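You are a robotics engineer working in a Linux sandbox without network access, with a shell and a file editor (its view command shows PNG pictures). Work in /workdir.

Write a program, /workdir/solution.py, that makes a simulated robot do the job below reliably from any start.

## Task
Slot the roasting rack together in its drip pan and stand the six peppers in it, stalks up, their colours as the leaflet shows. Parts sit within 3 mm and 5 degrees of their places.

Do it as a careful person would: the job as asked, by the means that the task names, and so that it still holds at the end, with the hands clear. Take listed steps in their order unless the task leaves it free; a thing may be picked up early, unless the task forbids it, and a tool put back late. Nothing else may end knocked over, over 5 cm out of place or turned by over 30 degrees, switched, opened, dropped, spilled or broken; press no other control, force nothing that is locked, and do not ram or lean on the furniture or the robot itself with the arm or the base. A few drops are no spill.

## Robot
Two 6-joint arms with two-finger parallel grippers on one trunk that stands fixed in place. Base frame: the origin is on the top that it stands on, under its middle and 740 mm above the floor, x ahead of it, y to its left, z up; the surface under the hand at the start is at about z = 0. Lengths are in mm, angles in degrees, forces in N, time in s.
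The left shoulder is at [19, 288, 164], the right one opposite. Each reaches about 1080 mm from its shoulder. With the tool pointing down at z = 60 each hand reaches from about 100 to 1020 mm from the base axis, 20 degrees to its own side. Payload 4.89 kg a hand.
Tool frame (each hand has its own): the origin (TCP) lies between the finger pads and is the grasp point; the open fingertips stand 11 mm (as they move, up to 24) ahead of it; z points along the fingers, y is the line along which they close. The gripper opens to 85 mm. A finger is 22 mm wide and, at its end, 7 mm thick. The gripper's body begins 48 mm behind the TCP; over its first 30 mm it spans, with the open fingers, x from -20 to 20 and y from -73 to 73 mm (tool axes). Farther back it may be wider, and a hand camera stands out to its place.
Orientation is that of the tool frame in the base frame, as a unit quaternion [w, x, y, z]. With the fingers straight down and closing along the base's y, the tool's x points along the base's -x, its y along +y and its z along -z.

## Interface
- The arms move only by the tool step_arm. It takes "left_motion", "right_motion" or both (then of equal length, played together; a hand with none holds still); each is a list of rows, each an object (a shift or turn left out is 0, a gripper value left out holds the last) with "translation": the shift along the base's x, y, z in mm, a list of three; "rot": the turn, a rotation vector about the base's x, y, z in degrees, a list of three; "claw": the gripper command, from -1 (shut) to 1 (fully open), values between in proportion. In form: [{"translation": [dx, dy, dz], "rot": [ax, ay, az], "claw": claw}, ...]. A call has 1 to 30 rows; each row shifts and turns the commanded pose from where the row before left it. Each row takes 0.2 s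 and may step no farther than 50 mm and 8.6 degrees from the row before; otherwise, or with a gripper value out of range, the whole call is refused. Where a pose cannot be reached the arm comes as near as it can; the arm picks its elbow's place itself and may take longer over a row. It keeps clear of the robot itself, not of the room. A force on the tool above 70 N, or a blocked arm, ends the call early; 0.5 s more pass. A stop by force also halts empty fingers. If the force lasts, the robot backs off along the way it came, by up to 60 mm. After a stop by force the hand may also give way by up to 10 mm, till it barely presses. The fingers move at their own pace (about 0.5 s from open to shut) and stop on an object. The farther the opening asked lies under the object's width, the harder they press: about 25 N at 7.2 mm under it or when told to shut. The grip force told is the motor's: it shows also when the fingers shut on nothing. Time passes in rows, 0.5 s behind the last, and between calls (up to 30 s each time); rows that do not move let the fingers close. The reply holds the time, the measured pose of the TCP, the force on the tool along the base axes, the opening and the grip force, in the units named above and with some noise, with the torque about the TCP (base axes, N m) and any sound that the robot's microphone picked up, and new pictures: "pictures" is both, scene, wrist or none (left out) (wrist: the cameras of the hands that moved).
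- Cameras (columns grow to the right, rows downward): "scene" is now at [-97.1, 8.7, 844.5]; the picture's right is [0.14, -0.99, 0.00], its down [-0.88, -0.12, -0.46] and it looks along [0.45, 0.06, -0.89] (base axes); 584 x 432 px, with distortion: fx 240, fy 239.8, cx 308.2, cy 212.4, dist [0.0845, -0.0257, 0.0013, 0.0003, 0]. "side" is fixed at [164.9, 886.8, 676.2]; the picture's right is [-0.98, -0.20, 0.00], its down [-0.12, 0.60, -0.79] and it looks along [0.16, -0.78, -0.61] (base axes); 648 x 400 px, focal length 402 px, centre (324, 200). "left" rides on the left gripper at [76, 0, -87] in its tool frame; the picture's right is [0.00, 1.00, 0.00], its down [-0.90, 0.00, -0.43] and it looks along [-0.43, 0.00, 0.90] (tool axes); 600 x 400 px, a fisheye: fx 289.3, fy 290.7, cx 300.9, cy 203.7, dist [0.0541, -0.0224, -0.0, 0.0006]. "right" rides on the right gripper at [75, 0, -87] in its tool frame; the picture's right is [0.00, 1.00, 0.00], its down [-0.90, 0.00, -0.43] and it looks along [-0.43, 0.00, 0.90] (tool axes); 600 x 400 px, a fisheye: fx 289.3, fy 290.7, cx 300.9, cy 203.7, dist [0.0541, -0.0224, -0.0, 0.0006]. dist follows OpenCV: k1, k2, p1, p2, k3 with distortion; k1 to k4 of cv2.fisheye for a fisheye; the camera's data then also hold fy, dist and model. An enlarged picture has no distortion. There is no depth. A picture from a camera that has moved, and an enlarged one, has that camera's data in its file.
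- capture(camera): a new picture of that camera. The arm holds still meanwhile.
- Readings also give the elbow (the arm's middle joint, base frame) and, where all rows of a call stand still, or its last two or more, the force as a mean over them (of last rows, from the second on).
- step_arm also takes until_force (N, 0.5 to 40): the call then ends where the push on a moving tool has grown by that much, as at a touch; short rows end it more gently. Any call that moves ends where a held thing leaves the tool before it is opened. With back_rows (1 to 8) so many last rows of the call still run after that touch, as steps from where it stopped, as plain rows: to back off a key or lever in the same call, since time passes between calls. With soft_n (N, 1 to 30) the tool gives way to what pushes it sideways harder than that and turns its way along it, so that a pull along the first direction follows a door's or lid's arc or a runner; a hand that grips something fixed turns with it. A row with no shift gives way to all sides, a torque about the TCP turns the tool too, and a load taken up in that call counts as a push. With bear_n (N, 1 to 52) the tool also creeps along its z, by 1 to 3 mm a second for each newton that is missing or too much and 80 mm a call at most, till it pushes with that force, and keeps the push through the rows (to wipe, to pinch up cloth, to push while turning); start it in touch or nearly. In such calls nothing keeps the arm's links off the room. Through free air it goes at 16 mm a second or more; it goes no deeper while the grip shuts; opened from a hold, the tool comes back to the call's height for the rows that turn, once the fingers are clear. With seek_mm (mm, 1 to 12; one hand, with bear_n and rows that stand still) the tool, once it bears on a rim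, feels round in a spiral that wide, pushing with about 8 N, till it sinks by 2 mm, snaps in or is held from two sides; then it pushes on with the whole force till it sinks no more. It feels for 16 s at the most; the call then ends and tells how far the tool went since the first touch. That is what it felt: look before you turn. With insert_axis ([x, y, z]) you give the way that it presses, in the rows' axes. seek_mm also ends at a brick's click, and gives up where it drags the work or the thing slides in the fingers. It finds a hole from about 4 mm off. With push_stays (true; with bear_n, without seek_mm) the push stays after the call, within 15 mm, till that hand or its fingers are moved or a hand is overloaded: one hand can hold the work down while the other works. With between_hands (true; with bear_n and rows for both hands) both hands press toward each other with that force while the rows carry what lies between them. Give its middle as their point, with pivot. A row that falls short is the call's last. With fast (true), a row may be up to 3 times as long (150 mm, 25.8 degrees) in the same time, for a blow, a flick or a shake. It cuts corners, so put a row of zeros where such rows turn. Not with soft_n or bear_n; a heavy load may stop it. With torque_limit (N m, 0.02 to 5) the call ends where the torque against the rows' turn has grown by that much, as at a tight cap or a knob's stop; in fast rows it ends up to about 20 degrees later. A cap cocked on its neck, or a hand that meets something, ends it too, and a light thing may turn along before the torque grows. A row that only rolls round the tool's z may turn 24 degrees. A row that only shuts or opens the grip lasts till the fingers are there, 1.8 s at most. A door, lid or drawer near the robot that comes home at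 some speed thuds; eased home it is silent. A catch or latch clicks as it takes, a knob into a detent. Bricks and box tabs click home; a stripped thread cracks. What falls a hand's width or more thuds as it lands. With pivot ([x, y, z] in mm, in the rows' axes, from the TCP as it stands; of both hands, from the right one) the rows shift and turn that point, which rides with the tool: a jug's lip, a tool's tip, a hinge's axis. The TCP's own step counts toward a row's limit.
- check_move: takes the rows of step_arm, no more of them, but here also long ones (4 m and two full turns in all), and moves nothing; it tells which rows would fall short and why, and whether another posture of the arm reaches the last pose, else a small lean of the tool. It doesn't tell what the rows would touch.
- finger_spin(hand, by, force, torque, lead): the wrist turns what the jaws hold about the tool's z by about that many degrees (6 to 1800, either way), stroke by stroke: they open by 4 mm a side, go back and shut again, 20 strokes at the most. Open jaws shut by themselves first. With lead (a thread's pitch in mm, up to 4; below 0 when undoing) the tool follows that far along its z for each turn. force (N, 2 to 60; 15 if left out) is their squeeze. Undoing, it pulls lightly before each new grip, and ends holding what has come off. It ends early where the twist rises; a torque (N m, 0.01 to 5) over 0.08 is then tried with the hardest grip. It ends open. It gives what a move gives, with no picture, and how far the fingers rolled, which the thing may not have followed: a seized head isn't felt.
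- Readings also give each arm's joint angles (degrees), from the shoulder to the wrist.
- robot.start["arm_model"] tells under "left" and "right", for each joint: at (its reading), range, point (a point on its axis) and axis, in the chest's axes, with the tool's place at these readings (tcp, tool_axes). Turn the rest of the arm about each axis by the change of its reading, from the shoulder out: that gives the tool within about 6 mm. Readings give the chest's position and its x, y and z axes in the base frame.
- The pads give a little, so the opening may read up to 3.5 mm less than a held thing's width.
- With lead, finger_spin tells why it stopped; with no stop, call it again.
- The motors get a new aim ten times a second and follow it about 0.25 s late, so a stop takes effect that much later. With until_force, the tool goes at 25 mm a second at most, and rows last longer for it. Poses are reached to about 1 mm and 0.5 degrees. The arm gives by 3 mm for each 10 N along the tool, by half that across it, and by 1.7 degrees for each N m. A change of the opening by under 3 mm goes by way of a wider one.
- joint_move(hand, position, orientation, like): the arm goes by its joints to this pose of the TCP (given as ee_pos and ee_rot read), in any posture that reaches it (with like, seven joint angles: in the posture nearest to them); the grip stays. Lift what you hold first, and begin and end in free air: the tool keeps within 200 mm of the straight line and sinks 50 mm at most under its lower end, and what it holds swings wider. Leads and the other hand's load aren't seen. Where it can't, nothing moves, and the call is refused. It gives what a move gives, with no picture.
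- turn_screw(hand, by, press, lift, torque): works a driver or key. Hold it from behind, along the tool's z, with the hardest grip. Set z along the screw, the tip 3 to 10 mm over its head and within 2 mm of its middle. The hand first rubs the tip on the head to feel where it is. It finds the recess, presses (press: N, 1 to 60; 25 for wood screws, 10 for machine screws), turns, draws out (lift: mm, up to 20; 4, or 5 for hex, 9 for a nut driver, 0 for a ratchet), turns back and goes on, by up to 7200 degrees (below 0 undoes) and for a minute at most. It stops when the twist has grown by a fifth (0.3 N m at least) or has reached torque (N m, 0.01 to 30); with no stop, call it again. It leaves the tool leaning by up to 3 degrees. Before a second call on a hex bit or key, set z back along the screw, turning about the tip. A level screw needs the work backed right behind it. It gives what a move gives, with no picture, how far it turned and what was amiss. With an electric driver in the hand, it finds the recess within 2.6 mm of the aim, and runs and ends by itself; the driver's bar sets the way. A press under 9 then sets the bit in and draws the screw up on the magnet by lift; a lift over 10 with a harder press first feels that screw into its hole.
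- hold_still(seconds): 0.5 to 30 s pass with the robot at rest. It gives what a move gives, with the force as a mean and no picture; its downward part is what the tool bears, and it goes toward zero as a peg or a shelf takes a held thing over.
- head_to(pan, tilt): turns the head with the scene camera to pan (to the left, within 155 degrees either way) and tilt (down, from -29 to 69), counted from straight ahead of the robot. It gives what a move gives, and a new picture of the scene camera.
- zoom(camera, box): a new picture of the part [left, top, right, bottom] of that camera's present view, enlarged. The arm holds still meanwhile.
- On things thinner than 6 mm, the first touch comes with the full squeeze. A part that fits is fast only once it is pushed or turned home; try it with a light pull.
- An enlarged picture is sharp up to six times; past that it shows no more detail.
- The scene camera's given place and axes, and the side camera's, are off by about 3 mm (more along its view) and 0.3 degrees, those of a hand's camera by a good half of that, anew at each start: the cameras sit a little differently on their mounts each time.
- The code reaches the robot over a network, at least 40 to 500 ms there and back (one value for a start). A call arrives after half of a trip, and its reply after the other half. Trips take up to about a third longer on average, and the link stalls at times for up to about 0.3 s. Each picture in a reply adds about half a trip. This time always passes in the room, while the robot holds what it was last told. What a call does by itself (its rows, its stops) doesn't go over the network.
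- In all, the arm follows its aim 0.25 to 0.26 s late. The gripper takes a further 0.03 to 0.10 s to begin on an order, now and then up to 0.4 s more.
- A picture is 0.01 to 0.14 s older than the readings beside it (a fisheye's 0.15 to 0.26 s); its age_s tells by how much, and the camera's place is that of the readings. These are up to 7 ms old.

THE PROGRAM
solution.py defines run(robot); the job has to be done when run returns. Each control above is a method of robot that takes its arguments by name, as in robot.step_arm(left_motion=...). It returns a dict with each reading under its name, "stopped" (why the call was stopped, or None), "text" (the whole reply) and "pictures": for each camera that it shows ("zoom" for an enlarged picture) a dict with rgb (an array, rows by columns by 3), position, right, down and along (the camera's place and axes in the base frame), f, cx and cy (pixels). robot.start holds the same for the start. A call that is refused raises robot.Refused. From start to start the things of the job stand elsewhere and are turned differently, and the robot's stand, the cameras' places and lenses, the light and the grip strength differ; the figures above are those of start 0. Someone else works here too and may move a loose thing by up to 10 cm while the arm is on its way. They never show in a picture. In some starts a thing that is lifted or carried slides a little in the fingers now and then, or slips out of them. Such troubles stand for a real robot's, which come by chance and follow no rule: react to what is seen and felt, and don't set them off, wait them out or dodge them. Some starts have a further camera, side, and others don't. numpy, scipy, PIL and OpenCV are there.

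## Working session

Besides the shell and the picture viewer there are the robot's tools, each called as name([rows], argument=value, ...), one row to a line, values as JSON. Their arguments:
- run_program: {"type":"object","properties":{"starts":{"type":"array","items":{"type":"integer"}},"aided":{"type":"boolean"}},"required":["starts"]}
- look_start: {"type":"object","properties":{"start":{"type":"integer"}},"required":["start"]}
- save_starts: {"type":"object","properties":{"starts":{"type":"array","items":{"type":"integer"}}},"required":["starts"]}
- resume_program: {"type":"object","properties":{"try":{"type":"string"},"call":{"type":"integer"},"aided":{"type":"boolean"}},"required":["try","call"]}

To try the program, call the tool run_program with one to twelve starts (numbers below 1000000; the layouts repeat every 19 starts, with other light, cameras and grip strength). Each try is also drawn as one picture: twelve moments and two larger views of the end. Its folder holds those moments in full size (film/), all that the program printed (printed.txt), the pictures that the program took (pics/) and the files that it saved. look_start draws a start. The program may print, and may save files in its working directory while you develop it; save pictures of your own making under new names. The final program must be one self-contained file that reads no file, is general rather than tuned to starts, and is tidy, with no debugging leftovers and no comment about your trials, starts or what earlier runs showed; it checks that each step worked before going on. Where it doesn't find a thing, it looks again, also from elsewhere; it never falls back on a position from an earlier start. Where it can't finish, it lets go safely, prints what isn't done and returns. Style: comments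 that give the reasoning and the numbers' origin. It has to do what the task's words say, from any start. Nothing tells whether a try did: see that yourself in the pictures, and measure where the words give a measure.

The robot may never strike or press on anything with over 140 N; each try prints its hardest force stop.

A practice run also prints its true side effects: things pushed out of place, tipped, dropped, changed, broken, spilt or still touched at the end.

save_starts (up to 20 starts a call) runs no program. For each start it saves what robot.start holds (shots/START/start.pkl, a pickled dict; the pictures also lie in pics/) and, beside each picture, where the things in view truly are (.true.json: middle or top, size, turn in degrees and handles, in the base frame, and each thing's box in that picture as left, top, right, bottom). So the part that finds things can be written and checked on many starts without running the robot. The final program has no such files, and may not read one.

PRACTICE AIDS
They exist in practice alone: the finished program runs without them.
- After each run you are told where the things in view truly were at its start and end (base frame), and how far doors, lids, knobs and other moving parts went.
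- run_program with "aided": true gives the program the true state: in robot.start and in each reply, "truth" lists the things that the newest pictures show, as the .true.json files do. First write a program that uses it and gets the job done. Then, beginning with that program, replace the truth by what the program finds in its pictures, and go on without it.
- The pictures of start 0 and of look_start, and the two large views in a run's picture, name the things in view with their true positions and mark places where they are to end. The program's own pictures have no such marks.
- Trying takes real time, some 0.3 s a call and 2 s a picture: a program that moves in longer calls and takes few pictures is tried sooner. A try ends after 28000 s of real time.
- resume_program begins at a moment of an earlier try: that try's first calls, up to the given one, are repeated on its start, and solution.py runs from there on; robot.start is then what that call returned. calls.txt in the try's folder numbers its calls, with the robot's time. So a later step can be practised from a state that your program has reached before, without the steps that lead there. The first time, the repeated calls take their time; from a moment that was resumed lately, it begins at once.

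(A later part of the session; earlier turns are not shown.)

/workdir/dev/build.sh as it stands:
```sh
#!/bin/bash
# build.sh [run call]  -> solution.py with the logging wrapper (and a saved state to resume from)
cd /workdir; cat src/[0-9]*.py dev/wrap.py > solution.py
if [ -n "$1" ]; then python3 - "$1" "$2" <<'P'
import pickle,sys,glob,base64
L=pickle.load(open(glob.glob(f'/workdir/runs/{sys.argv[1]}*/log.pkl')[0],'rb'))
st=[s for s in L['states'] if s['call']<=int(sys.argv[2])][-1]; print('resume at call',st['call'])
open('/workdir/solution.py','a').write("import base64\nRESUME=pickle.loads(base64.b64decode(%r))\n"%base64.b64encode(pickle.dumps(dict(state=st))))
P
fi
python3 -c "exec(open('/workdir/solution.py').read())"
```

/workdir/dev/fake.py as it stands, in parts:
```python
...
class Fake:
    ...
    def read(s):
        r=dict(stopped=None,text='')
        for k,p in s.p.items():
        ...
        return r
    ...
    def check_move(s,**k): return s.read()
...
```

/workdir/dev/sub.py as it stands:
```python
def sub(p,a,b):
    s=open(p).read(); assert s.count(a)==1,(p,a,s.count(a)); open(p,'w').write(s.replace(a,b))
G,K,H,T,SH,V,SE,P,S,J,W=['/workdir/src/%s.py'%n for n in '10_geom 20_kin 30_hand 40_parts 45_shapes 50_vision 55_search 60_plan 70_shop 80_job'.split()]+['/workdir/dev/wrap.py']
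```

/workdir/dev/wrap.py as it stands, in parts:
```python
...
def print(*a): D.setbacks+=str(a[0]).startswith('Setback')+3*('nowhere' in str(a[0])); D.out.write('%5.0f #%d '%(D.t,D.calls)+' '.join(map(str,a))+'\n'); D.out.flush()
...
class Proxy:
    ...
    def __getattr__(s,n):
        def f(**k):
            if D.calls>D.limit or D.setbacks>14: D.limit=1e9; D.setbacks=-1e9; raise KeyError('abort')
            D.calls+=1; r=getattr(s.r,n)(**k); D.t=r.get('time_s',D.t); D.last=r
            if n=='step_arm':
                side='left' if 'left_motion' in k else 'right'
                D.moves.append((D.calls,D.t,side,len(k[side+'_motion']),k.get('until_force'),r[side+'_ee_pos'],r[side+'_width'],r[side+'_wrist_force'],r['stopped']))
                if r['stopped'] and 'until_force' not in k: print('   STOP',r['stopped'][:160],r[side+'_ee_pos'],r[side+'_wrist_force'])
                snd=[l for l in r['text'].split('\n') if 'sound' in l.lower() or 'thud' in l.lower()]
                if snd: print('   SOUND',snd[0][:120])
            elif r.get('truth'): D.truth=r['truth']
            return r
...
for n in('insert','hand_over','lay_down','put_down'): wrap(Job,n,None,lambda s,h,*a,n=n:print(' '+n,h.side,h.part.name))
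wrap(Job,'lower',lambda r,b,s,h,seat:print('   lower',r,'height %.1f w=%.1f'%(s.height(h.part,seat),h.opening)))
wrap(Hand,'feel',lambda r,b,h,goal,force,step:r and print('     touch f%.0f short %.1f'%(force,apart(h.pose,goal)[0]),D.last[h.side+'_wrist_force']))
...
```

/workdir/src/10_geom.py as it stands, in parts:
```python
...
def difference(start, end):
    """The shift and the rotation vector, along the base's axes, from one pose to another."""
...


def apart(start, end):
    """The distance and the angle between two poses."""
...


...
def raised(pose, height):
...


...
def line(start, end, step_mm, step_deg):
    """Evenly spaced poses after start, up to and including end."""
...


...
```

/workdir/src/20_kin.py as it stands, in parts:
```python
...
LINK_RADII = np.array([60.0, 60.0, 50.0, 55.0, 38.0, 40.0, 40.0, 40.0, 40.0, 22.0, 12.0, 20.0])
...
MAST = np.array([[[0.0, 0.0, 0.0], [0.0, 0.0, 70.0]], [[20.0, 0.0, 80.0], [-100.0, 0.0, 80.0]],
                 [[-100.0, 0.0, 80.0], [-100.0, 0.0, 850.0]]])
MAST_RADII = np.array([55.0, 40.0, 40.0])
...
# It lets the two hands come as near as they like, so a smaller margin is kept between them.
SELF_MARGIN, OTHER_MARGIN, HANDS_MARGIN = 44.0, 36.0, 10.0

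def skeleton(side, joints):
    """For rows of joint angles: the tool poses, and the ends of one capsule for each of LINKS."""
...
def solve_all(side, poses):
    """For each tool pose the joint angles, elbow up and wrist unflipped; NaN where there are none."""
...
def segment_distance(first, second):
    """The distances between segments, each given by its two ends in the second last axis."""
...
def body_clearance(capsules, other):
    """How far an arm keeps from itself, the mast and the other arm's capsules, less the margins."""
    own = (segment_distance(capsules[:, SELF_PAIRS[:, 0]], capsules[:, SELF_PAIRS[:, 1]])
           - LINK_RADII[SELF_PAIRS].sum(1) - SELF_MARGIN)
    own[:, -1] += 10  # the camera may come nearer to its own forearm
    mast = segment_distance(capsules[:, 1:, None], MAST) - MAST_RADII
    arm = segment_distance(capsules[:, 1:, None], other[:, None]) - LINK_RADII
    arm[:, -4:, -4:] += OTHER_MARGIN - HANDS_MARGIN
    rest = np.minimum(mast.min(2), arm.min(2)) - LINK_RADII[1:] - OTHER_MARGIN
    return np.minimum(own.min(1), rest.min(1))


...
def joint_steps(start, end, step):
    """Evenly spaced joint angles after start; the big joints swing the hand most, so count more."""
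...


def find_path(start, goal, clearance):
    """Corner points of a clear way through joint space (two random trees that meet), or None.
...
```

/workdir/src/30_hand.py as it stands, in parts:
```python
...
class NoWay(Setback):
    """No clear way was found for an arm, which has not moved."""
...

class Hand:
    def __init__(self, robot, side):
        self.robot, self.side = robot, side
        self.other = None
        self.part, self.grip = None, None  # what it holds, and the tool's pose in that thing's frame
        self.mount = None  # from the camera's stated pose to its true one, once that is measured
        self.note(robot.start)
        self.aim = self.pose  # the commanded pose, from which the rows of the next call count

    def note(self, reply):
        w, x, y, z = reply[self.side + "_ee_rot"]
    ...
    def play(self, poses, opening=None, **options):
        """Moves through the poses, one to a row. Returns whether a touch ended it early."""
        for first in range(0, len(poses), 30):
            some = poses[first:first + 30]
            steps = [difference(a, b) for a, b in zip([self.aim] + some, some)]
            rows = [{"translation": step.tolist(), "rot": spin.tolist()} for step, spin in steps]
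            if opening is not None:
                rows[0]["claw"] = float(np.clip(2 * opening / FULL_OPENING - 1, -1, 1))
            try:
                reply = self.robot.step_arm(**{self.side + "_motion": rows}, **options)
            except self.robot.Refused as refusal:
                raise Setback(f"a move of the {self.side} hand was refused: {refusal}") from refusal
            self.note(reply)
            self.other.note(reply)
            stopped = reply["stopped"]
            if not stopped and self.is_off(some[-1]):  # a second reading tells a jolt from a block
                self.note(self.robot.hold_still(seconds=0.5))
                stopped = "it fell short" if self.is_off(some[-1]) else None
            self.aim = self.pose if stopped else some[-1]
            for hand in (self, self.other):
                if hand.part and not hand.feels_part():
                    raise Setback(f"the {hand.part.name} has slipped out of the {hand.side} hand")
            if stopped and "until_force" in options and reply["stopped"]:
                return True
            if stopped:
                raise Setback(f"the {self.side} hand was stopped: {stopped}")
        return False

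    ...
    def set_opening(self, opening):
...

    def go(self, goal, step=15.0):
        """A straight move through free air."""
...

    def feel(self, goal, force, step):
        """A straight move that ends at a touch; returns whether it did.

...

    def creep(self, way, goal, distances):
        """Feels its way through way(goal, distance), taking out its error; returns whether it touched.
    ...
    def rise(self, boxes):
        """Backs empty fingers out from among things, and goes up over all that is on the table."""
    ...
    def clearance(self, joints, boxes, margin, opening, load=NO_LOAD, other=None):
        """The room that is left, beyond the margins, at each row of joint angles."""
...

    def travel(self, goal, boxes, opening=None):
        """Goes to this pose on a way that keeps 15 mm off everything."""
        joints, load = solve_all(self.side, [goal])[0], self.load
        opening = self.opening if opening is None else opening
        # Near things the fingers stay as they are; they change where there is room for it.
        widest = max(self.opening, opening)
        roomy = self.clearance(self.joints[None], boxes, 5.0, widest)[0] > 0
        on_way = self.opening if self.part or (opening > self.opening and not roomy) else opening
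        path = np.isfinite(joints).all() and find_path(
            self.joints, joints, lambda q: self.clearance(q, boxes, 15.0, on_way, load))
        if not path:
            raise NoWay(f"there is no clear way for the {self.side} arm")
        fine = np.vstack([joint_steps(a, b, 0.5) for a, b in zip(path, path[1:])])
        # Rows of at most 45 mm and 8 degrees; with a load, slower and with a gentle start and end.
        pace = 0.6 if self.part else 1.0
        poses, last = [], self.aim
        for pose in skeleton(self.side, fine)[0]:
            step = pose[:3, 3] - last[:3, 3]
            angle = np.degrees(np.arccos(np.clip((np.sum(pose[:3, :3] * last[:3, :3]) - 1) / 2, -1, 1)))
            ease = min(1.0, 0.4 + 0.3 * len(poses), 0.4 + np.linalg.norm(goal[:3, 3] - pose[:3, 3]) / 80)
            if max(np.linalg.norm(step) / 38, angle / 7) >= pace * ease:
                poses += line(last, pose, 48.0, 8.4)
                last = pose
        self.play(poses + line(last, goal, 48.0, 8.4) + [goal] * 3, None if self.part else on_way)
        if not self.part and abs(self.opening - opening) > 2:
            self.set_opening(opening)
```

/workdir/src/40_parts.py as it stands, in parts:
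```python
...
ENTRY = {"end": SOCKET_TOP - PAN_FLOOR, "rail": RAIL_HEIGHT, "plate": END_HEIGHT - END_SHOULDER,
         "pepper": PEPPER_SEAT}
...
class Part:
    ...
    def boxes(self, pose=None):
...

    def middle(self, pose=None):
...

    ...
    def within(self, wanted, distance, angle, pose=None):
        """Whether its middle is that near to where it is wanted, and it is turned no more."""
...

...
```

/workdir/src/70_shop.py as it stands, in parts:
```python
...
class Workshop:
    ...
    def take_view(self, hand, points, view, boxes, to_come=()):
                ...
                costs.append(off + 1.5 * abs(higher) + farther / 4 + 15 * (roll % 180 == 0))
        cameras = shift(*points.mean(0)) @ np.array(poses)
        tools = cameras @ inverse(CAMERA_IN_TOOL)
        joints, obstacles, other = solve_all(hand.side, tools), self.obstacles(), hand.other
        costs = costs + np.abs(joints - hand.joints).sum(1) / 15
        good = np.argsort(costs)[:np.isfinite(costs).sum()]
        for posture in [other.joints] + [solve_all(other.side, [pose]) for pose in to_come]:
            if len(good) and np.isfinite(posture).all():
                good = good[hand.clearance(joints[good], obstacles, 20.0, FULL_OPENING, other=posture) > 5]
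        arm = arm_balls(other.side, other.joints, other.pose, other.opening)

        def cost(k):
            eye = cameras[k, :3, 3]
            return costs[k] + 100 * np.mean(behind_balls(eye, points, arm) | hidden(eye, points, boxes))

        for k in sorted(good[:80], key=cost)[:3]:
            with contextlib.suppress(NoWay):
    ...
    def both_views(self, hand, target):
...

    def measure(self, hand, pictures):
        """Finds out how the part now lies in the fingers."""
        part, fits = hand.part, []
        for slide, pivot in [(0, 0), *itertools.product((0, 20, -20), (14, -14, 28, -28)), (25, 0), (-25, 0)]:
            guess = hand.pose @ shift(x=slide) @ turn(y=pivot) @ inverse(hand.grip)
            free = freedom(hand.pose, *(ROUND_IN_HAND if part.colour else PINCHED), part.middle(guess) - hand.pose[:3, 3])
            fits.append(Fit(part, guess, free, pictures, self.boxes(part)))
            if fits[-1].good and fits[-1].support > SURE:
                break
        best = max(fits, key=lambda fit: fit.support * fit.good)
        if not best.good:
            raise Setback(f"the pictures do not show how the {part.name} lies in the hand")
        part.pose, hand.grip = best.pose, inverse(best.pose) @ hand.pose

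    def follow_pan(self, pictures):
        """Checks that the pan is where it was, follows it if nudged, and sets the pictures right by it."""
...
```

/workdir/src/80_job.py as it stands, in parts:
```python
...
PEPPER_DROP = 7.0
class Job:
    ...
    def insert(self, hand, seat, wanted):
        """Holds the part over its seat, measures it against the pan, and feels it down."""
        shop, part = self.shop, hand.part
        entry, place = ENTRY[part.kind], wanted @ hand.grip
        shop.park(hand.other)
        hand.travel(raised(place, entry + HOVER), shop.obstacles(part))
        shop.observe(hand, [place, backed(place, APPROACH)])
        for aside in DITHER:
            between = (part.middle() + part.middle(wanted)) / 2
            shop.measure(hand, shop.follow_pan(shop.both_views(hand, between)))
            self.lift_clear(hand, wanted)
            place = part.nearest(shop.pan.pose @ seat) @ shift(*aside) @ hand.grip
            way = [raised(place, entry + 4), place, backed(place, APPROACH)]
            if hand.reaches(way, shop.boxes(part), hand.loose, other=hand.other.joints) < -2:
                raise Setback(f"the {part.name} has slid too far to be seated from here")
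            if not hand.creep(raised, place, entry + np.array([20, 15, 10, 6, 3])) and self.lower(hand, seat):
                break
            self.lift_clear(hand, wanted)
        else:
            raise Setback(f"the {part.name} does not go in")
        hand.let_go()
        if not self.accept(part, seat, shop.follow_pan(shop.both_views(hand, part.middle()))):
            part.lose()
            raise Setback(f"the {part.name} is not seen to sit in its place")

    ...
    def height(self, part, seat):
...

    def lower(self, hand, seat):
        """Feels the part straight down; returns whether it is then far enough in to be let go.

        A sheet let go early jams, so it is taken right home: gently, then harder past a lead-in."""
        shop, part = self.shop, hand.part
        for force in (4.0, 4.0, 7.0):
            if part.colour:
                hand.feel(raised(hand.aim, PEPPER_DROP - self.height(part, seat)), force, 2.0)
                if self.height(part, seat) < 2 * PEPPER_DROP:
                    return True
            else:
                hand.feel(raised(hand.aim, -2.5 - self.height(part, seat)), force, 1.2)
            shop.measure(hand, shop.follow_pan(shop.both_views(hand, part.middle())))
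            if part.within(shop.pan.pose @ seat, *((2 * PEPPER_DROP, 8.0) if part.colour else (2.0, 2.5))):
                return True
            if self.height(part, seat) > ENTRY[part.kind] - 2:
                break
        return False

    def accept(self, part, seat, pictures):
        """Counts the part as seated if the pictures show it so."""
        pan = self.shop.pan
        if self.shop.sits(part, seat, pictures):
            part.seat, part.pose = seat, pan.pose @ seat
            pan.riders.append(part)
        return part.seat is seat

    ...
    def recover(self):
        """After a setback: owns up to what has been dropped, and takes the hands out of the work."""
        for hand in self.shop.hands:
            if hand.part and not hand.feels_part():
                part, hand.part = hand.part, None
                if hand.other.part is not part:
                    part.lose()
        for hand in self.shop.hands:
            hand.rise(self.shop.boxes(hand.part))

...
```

```bash
cd /workdir && sed -i -E "s/\"green\": \([^)]*\)/\"green\": (-0.85, 0.75, -0.25)/" src/45_shapes.py && python3 - <<'E'
exec(open('dev/sub.py').read())
sub(K,'''SELF_MARGIN, OTHER_MARGIN, HANDS_MARGIN = 44.0, 36.0, 10.0''','''SELF_MARGIN, MAST_MARGIN, OTHER_MARGIN, HANDS_MARGIN = 44.0, 36.0, 43.0, 10.0''')
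sub(K,'''    mast = segment_distance(capsules[:, 1:, None], MAST) - MAST_RADII
    arm = segment_distance(capsules[:, 1:, None], other[:, None]) - LINK_RADII
''','''    mast = segment_distance(capsules[:, 1:, None], MAST) - MAST_RADII - MAST_MARGIN
    arm = segment_distance(capsules[:, 1:, None], other[:, None]) - LINK_RADII - OTHER_MARGIN
''')
sub(K,''' - LINK_RADII[1:] - OTHER_MARGIN
''',''' - LINK_RADII[1:]
''')
s=open(H).read()
a=s.index('    def travel(self')
s=s[:a]+'''    def is_allowed(self, poses):
        """Whether the robot's own check finds that it would not fall short on this way."""
        rows = rows_through([self.aim] + poses[::-1 - len(poses) // 30][::-1])
        with contextlib.suppress(self.robot.Refused):  # too long a way to be checked
            return "fall short" not in self.robot.check_move(**{self.side + "_motion": rows})["text"]
        return True

    def paced(self, path, goal):
        """Rows' poses along a path of joint angles; with a load, slower and with gentle ends."""
        fine = np.vstack([joint_steps(a, b, 0.5) for a, b in zip(path, path[1:])])
        pace = 0.6 if self.part else 1.0
        poses, last = [], self.aim
        for pose in skeleton(self.side, fine)[0]:
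            step = pose[:3, 3] - last[:3, 3]
            angle = np.degrees(np.arccos(np.clip((np.sum(pose[:3, :3] * last[:3, :3]) - 1) / 2, -1, 1)))
            ease = min(1.0, 0.4 + 0.3 * len(poses), 0.4 + np.linalg.norm(goal[:3, 3] - pose[:3, 3]) / 80)
            if max(np.linalg.norm(step) / 38, angle / 7) >= pace * ease:
                poses += line(last, pose, *LONGEST_ROW)
                last = pose
        return poses + line(last, goal, *LONGEST_ROW)

    def travel(self, goal, boxes, opening=None):
        """Goes to this pose on a way that keeps 15 mm off everything; farther if the robot objects."""
        joints, load = solve_all(self.side, [goal])[0], self.load
        opening = self.opening if opening is None else opening
        # Near things the fingers stay as they are; they change where there is room for it.
        roomy = self.clearance(self.joints[None], boxes, 5.0, max(self.opening, opening))[0] > 0
        on_way = self.opening if self.part or (opening > self.opening and not roomy) else opening
        for spare in (8.0, 0.0, 25.0) * int(np.isfinite(joints).all()):
            path = find_path(self.joints, joints, lambda q: self.clearance(q, boxes, 12.0, on_way, load) - spare)
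            if path and self.is_allowed(poses := self.paced(path, goal)):
                break
        else:
            raise NoWay(f"there is no clear way for the {self.side} arm")
        self.play(poses + [goal] * 3, None if self.part else on_way)
        if not self.part and abs(self.opening - opening) > 2:
            self.set_opening(opening)
'''
open(H,'w').write(s)
sub(H,'''            steps = [difference(a, b) for a, b in zip([self.aim] + some, some)]
            rows = [{"translation": step.tolist(), "rot": spin.tolist()} for step, spin in steps]
''','''            rows = rows_through([self.aim] + some)
''')
sub(H,'''

class Hand:''','''LONGEST_ROW = 48.0, 8.4  # just under the 50 mm and 8.6 degrees that step_arm takes


def rows_through(poses):
    steps = [difference(a, b) for a, b in zip(poses, poses[1:])]
    return [{"translation": step.tolist(), "rot": spin.tolist()} for step, spin in steps]


class Hand:''')
sub(H,"on a way that keeps 15 mm off everything; farther if the robot objects.","on a way that keeps 20 mm off everything, or 12 where that is all there is.")
sub(S,'''other=posture) > 5]''','''other=posture) > 8]''')
sub(S,'''        best = max(fits, key=lambda fit: fit.support * fit.good)
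''','''        # Of two fits that are about as good, the smaller slip is the likelier.
        best = max(fits, key=lambda fit: (fit.good, fit.support - apart(part.pose, fit.pose)[1] / 500))
''')
sub(J,'''        for hand in self.shop.hands:
            hand.rise(self.shop.boxes(hand.part))
''','''        for hand in sorted(self.shop.hands, key=lambda hand: -hand.pose[2, 3]):
            with contextlib.suppress(Setback):  # one that is blocked must not keep the other there
                hand.rise(self.shop.boxes(hand.part))
''')
s=open(J).read()
a=s.index('    def lower(self'); b=s.index('    def accept(')
s=s[:a]+'''    def lower(self, hand, seat, place):
        """Feels the part down into its seat; returns whether it is then far enough in to be let go.

        A sheet let go early jams, so it is taken right home: gently, then harder past a lead-in."""
        shop, part = self.shop, hand.part
        heights = ENTRY[part.kind] + np.array([20, 15, 10, 6, 3])
        if part.colour:
            hand.creep(raised, place, [*heights[::2], *PEPPER_DROP + np.array([22, 12, 6, 3, 0])])
            return self.height(part, seat) < 2 * PEPPER_DROP
        if hand.creep(raised, place, heights):
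            return False
        for force in (4.0, 4.0, 7.0):
            hand.feel(raised(hand.aim, -2.5 - self.height(part, seat)), force, 1.2)
            shop.measure(hand, shop.follow_pan(shop.both_views(hand, part.middle())))
            if part.within(shop.pan.pose @ seat, 2.0, 2.5):
                return True
            if not part.within(raised(shop.pan.pose @ seat, self.height(part, seat)), 1.0, 12.0):
                break
        return False

'''+s[b:]
open(J,'w').write(s)
sub(J,'''            if not hand.creep(raised, place, entry + np.array([20, 15, 10, 6, 3])) and self.lower(hand, seat):''','''            if self.lower(hand, seat, place):''')
sub(W,"lambda r,b,s,h,seat:print('   lower'","lambda r,b,s,h,seat,place:print('   lower'")
sub(W,"r[side+'_wrist_force'],r['stopped']))","r[side+'_wrist_force'],r['stopped'],r['left_joint angles'],r['right_joint angles']))")
sub(W,"            elif r.get('truth'):","            elif n=='check_move':\n                if 'every row' not in r['text']: print('   CHECK',r['text'][:200])\n            elif r.get('truth'):")
E
sed -n 1,60p dev/t_plan.py
```

```text
exec(open('/workdir/dev/vis.py').read())
class FR:
    def __init__(s,k): s.start=pickle.load(open(f'/workdir/shots/{k}/start.pkl','rb'))
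def world(k):
    T={(t['name'],tuple(t['centre'])):t for f in glob.glob(f'/workdir/shots/{k}/pics/*.true.json') for t in json.load(open(f))['things']}
    P=true_parts(dict(truth=T.values())); of=lambda k:[p for p in P if p.kind==k]
    if not of('pepper board'): P.append(mk('pepper board',max(of('end'),key=lambda p:p.pose[1,3]).pose@shift(0,-115,-10)@turn(z=-90)))
    if not of('rack board'): P.append(mk('rack board',min(of('rail'),key=lambda p:p.pose[0,3]).pose@shift(0,100,-10)))
    r=FR(k); H=[Hand(r,s) for s in('left','right')]; H[0].other,H[1].other=H[1],H[0]
    for h in H: h.joints=PARKED
    for p in P: p.home=p.pose
    return P,H
if __name__=='__main__' and sys.argv[0].endswith('t_plan.py'):
  for k in map(int,sys.argv[2:]):
    P,H=world(k); pan=[p for p in P if p.kind=='pan'][0]; o=[]; done=[]; sg=int(sys.argv[1])
    steps=[('end',None,shift(x,0,5)@turn(z=90)) for x in(-95,95)]+[('rail',None,shift(0,sg*y,33)) for y in(54,-54)]+[('plate',None,shift(0,0,65))]
    C='green yellow red red yellow green'.split(); steps+=[('pepper',C[i],shift(*HOLES[i],68-PEPPER_SEAT)) for i in(1,4,0,2,3,5)]
    for kind,col,seat in steps:
        t=time.time(); opts=[]; seat=pan.pose@seat; cand=[p for p in P if p.kind==kind and p.colour==col and p not in done]
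        PL={p:Planner(H,p,seat,[b for q in P if q is not p for b in q.boxes()],[q.home for q in P if q.kind==kind]) for p in cand}
        opts=[(pk,p) for p in cand for pk in [PL[p].direct(p.pose)] if pk]; ind=not opts
        opts=opts or [(pk,p) for p in cand for pk in [PL[p].indirect(p.pose)] if pk]
        if not opts: o.append('NONE'); p=cand[0]
        else:
            pk,p=min(opts,key=lambda a:a[0].cost); G=pk.grasp.pose
            s='%s%d'%(pk.hand.side[0],pk.cost)+('(%d,%d)'%(apply(G,[0,0,14])[0],np.degrees(np.arcsin(G[0,2]))) if kind=='rail' else '')
            if ind and kind=='pepper': b=PL[p].better_place(pk.hand,G,39); s+='>%s/%d'%((p.middle(b)-p.middle())[:2].round(),np.degrees(np.arccos(b[:3,2]@p.pose[:3,2])))
            elif ind:
                m=PL[p].hand_over(pk.hand,G,False); s+='>'+('%s@%s'%(int(apply(m[1].pose,[0,0,14])[0]),p.middle(m[0]).round()) if m else 'back')
            o.append(s+('[%.0fs]'%(time.time()-t) if time.time()-t>2 else ''))
        p.pose=seat; done.append(p)
    print(k,*o,flush=True)
```

```bash
cd /workdir && python3 - <<'E'
exec(open('dev/sub.py').read())
sub(J,'''            if not part.within(raised(shop.pan.pose @ seat, self.height(part, seat)), 1.0, 12.0):
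                break
''','''            height = self.height(part, seat)
            if height > ENTRY[part.kind] - 2 and not part.within(raised(shop.pan.pose @ seat, height), 1.0, 3.0):
                break  # it stands on the rim
''')
E
export OMP_NUM_THREADS=1; (python3 dev/t_plan.py 1 $(seq 0 18) > /tmp/p1.txt 2>&1 &  python3 dev/t_plan.py -1 $(seq 0 18) > /tmp/p2.txt 2>&1; wait); cat /tmp/p1.txt; echo; cut -c1-100 /tmp/p2.txt
```

```text
Still running in the background as job /tmp/bash_jobs.1000/6e89cd6f443a (pid 4751).
```

```bash
sleep 120; cat /tmp/p1.txt; echo; cut -c1-100 /tmp/p2.txt
```

```text
0 l8 l5 r14(0,0)[2s] l41(7,-50) l6 l17[4s] l27[3s] l14[5s] r21[6s] r10>[0. 0.]/165[9s] l14[3s]
1 l9 l6 r14(0,0) r23(-15,0) l5 l19[3s] l19 r14[4s] l20[4s] l37 l13[2s]
2 l9 l5 r14(0,0)[5s] l60(-38,59)>5@[220. 300. 140.][13s] l6 l18[5s] l30[2s] l14[4s] r16[3s] r10>[0. 0.]/165[7s] l14[3s]
3 l9 l5 r21(2,-14) r21(2,-14) l5 l13[4s] l23[4s] l13[4s] r16[5s] r5>[0. 0.]/165[10s] l13[3s]
4 l9 l7 r14(0,0)[5s] l67(-67,50)>2@[300. 400. 140.][11s] l5 l23[6s] l29[3s] l13[5s] r14[4s] r10>[0. 0.]/166[9s] l13[3s]
5 l9 r7 r22(2,-14)[5s] l68(-67,50)>2@[300. 400. 140.][13s] l5 l24[6s] l26[2s] l13[5s] r19[4s] r10>[0. 0.]/165[9s] l13[3s]
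6 l9 l6 r16(0,0)[4s] l73(51,-39)[4s] l5 r20[4s] l24 l15[5s] r21[4s] r12>[0. 0.]/165[7s] l18[2s]
7 l9 l6 r14(0,0) r41(-45,0) l5 l19[3s] l18 l15[4s] r22[4s] r10>[0. 0.]/165[9s] l12[3s]
8 l10 l5 r21(2,-14)[6s] l60(-52,50)>-12@[300. 400. 140.][14s] l5 l25[7s] l30[3s] l14[4s] r16[4s] r10>[0. 0.]/165[9s] l14[3s]
9 l10 l14 r15(0,0) r22(2,-14) l4 l14[4s] l18[2s] l12[3s] l21[6s] l24[3s] l20[4s]
10 l14 l6 r22(2,-14)[5s] l67(-67,50)>2@[300. 400. 140.][12s] l4 l18[4s] l24[2s] r20[6s] r14[4s] r10>[0. 0.]/165[8s] l13[2s]
11 l9 l5 r31(-15,0)[6s] l65(81,-39)>-15@[300. 400. 140.][15s] l5 l24[7s] l31 l12[5s] r22[4s] r12>[0. 0.]/165[7s] l20[2s]
12 l17 l9 l50(-47,14)[8s] l67(-67,50)>back[28s] l11 l18[4s] l38[2s] l13[4s] r0>[0. 0.]/165[21s] r10>[0. 0.]/165[7s] l14[2s]
13 l8 l5 r13(0,0)[5s] l67(-67,50)>2@[300. 400. 140.][11s] l6 l18[5s] l30[2s] l14[3s] r16[3s] r10>[0. 0.]/165[7s] l14[3s]
14 l17 l6 r15(0,0)[4s] l59(-38,59)>5@[220. 300. 140.][11s] l4 l18[3s] l24 l18[4s] r18[3s] r10>[0. 0.]/166[6s] l13[3s]
15 l11 l5 r13(0,0)[4s] l67(-67,50)>2@[300. 400. 140.][9s] l6 l18[5s] l31 l13[3s] r16[3s] r10>[0. 0.]/166[6s] l14[2s]
16 l9 r7 r32(30,0)[5s] l60(-52,50)>-12@[300. 400. 140.][12s] l5 l24[5s] l28[2s] l13[4s] r15[3s] r43 l12
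17 l9 l5 r13(0,0) r32(-30,0) l5 l17[4s] l23 l12[3s] l19[4s] l40[2s] l19[4s]

0 l8 l5 r14(0,0) l41(7,-50) l6 l17[4s] l27[2s] l14[4s] r21[6s] r10>[0. 0.]/165[8s] l14[3s]
1 l9 l6 r14(0,0) r23(-15,0) l5 l19[3s] l19 r14[4s] l20[5s] l37 l13[2s]
2 l9 l5 r14(0,0)[5s] l60(-38,59)>5@[220. 300. 140.][13s] l6 l18[5s] l30[3s] l14[4s] r16[4s] r10>[0. 
3 l9 l5 r21(2,-14) r21(2,-14) l5 l13[4s] l23[4s] l13[4s] r16[5s] r5>[0. 0.]/165[10s] l13[4s]
4 l9 l7 r14(0,0)[5s] l67(-67,50)>2@[300. 400. 140.][12s] l5 l23[6s] l29[2s] l13[5s] r14[5s] r10>[0. 
5 l9 r7 r14(0,0)[6s] l68(-67,50)>-12@[300. 400. 140.][14s] l5 l24[7s] l26[3s] l13[5s] r19[4s] r10>[0
6 l9 l6 r15(0,0)[4s] l72(51,-39)[4s] l5 r20[5s] l24 l15[6s] r21[4s] r12>[0. 0.]/165[6s] l18[3s]
7 l9 l6 r14(0,0) r41(-45,0) l5 l19[3s] l18 l15[3s] r22[4s] r10>[0. 0.]/165[9s] l12[2s]
8 l10 l5 r22(2,-14)[6s] l60(-52,50)>-12@[300. 400. 140.][14s] l5 l25[7s] l30[2s] l14[3s] r16[4s] r10
9 l10 l14 r15(0,0) r22(2,-14) l4 l14[4s] l18[3s] l12[4s] l21[6s] l24[3s] l20[3s]
10 l14 l6 r22(2,-14)[4s] l67(-67,50)>2@[300. 400. 140.][13s] l4 l18[4s] l24[2s] r20[6s] r14[4s] r10>
11 l9 l5 r30(-15,0)[6s] l65(81,-39)>-15@[300. 400. 140.][14s] l5 l24[7s] l31[2s] l12[6s] r22[4s] r12
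12 l17 l9 l58(-47,14)[8s] l67(-67,50)>back[35s] l11 l18[3s] l38 l13[3s] r0>[0. 0.]/165[19s] r10>[0. 
13 l8 l5 r14(0,0)[5s] l67(-67,50)>2@[220. 300. 140.][11s] l6 l18[4s] l30[2s] l14[3s] r16[3s] r10>[0.
14 l17 l6 r15(0,0)[4s] l59(-38,59)>5@[220. 300. 140.][10s] l4 l18[4s] l24[2s] l18[5s] r18[4s] r10>[0
15 l11 l5 r32(2,-14)[5s] l67(-67,50)>2@[220. 300. 140.][12s] l6 l18[5s] l31[2s] l13[4s] r16[3s] r10>
16 l9 r7 r14(0,0)[4s] l60(-52,50)>2@[300. 400. 140.][9s] l5 l24[6s] l28 l13[4s] r15[4s] r43 l12[2s]
17 l9 l5 r14(0,0) r32(-30,0) l5 l17[3s] l23 l12[3s] l19[4s] l40 l19[4s]
```

```bash
cd /workdir && dev/build.sh; cat > dev/sum.sh <<'E'
#!/bin/bash
# summary of a batch
for d in /workdir/runs/$1_start*; do echo "== $(basename $d) $(tail -1 $d/log.txt)"; grep "Setback\|FINAL\|CRASH\|Error\|SOUND\|STOP\|CHECK\|Not in\|last look\|nowhere" $d/log.txt | sed -E 's/end\[[^]]*\]\/0 |rail\[[^]]*\]\/0 |hole\[[^]]*\]\/0 //g; s/  +/ /g' | cut -c1-${2:-170}; done
E
chmod +x dev/sum.sh
```

```text
(no output)
```

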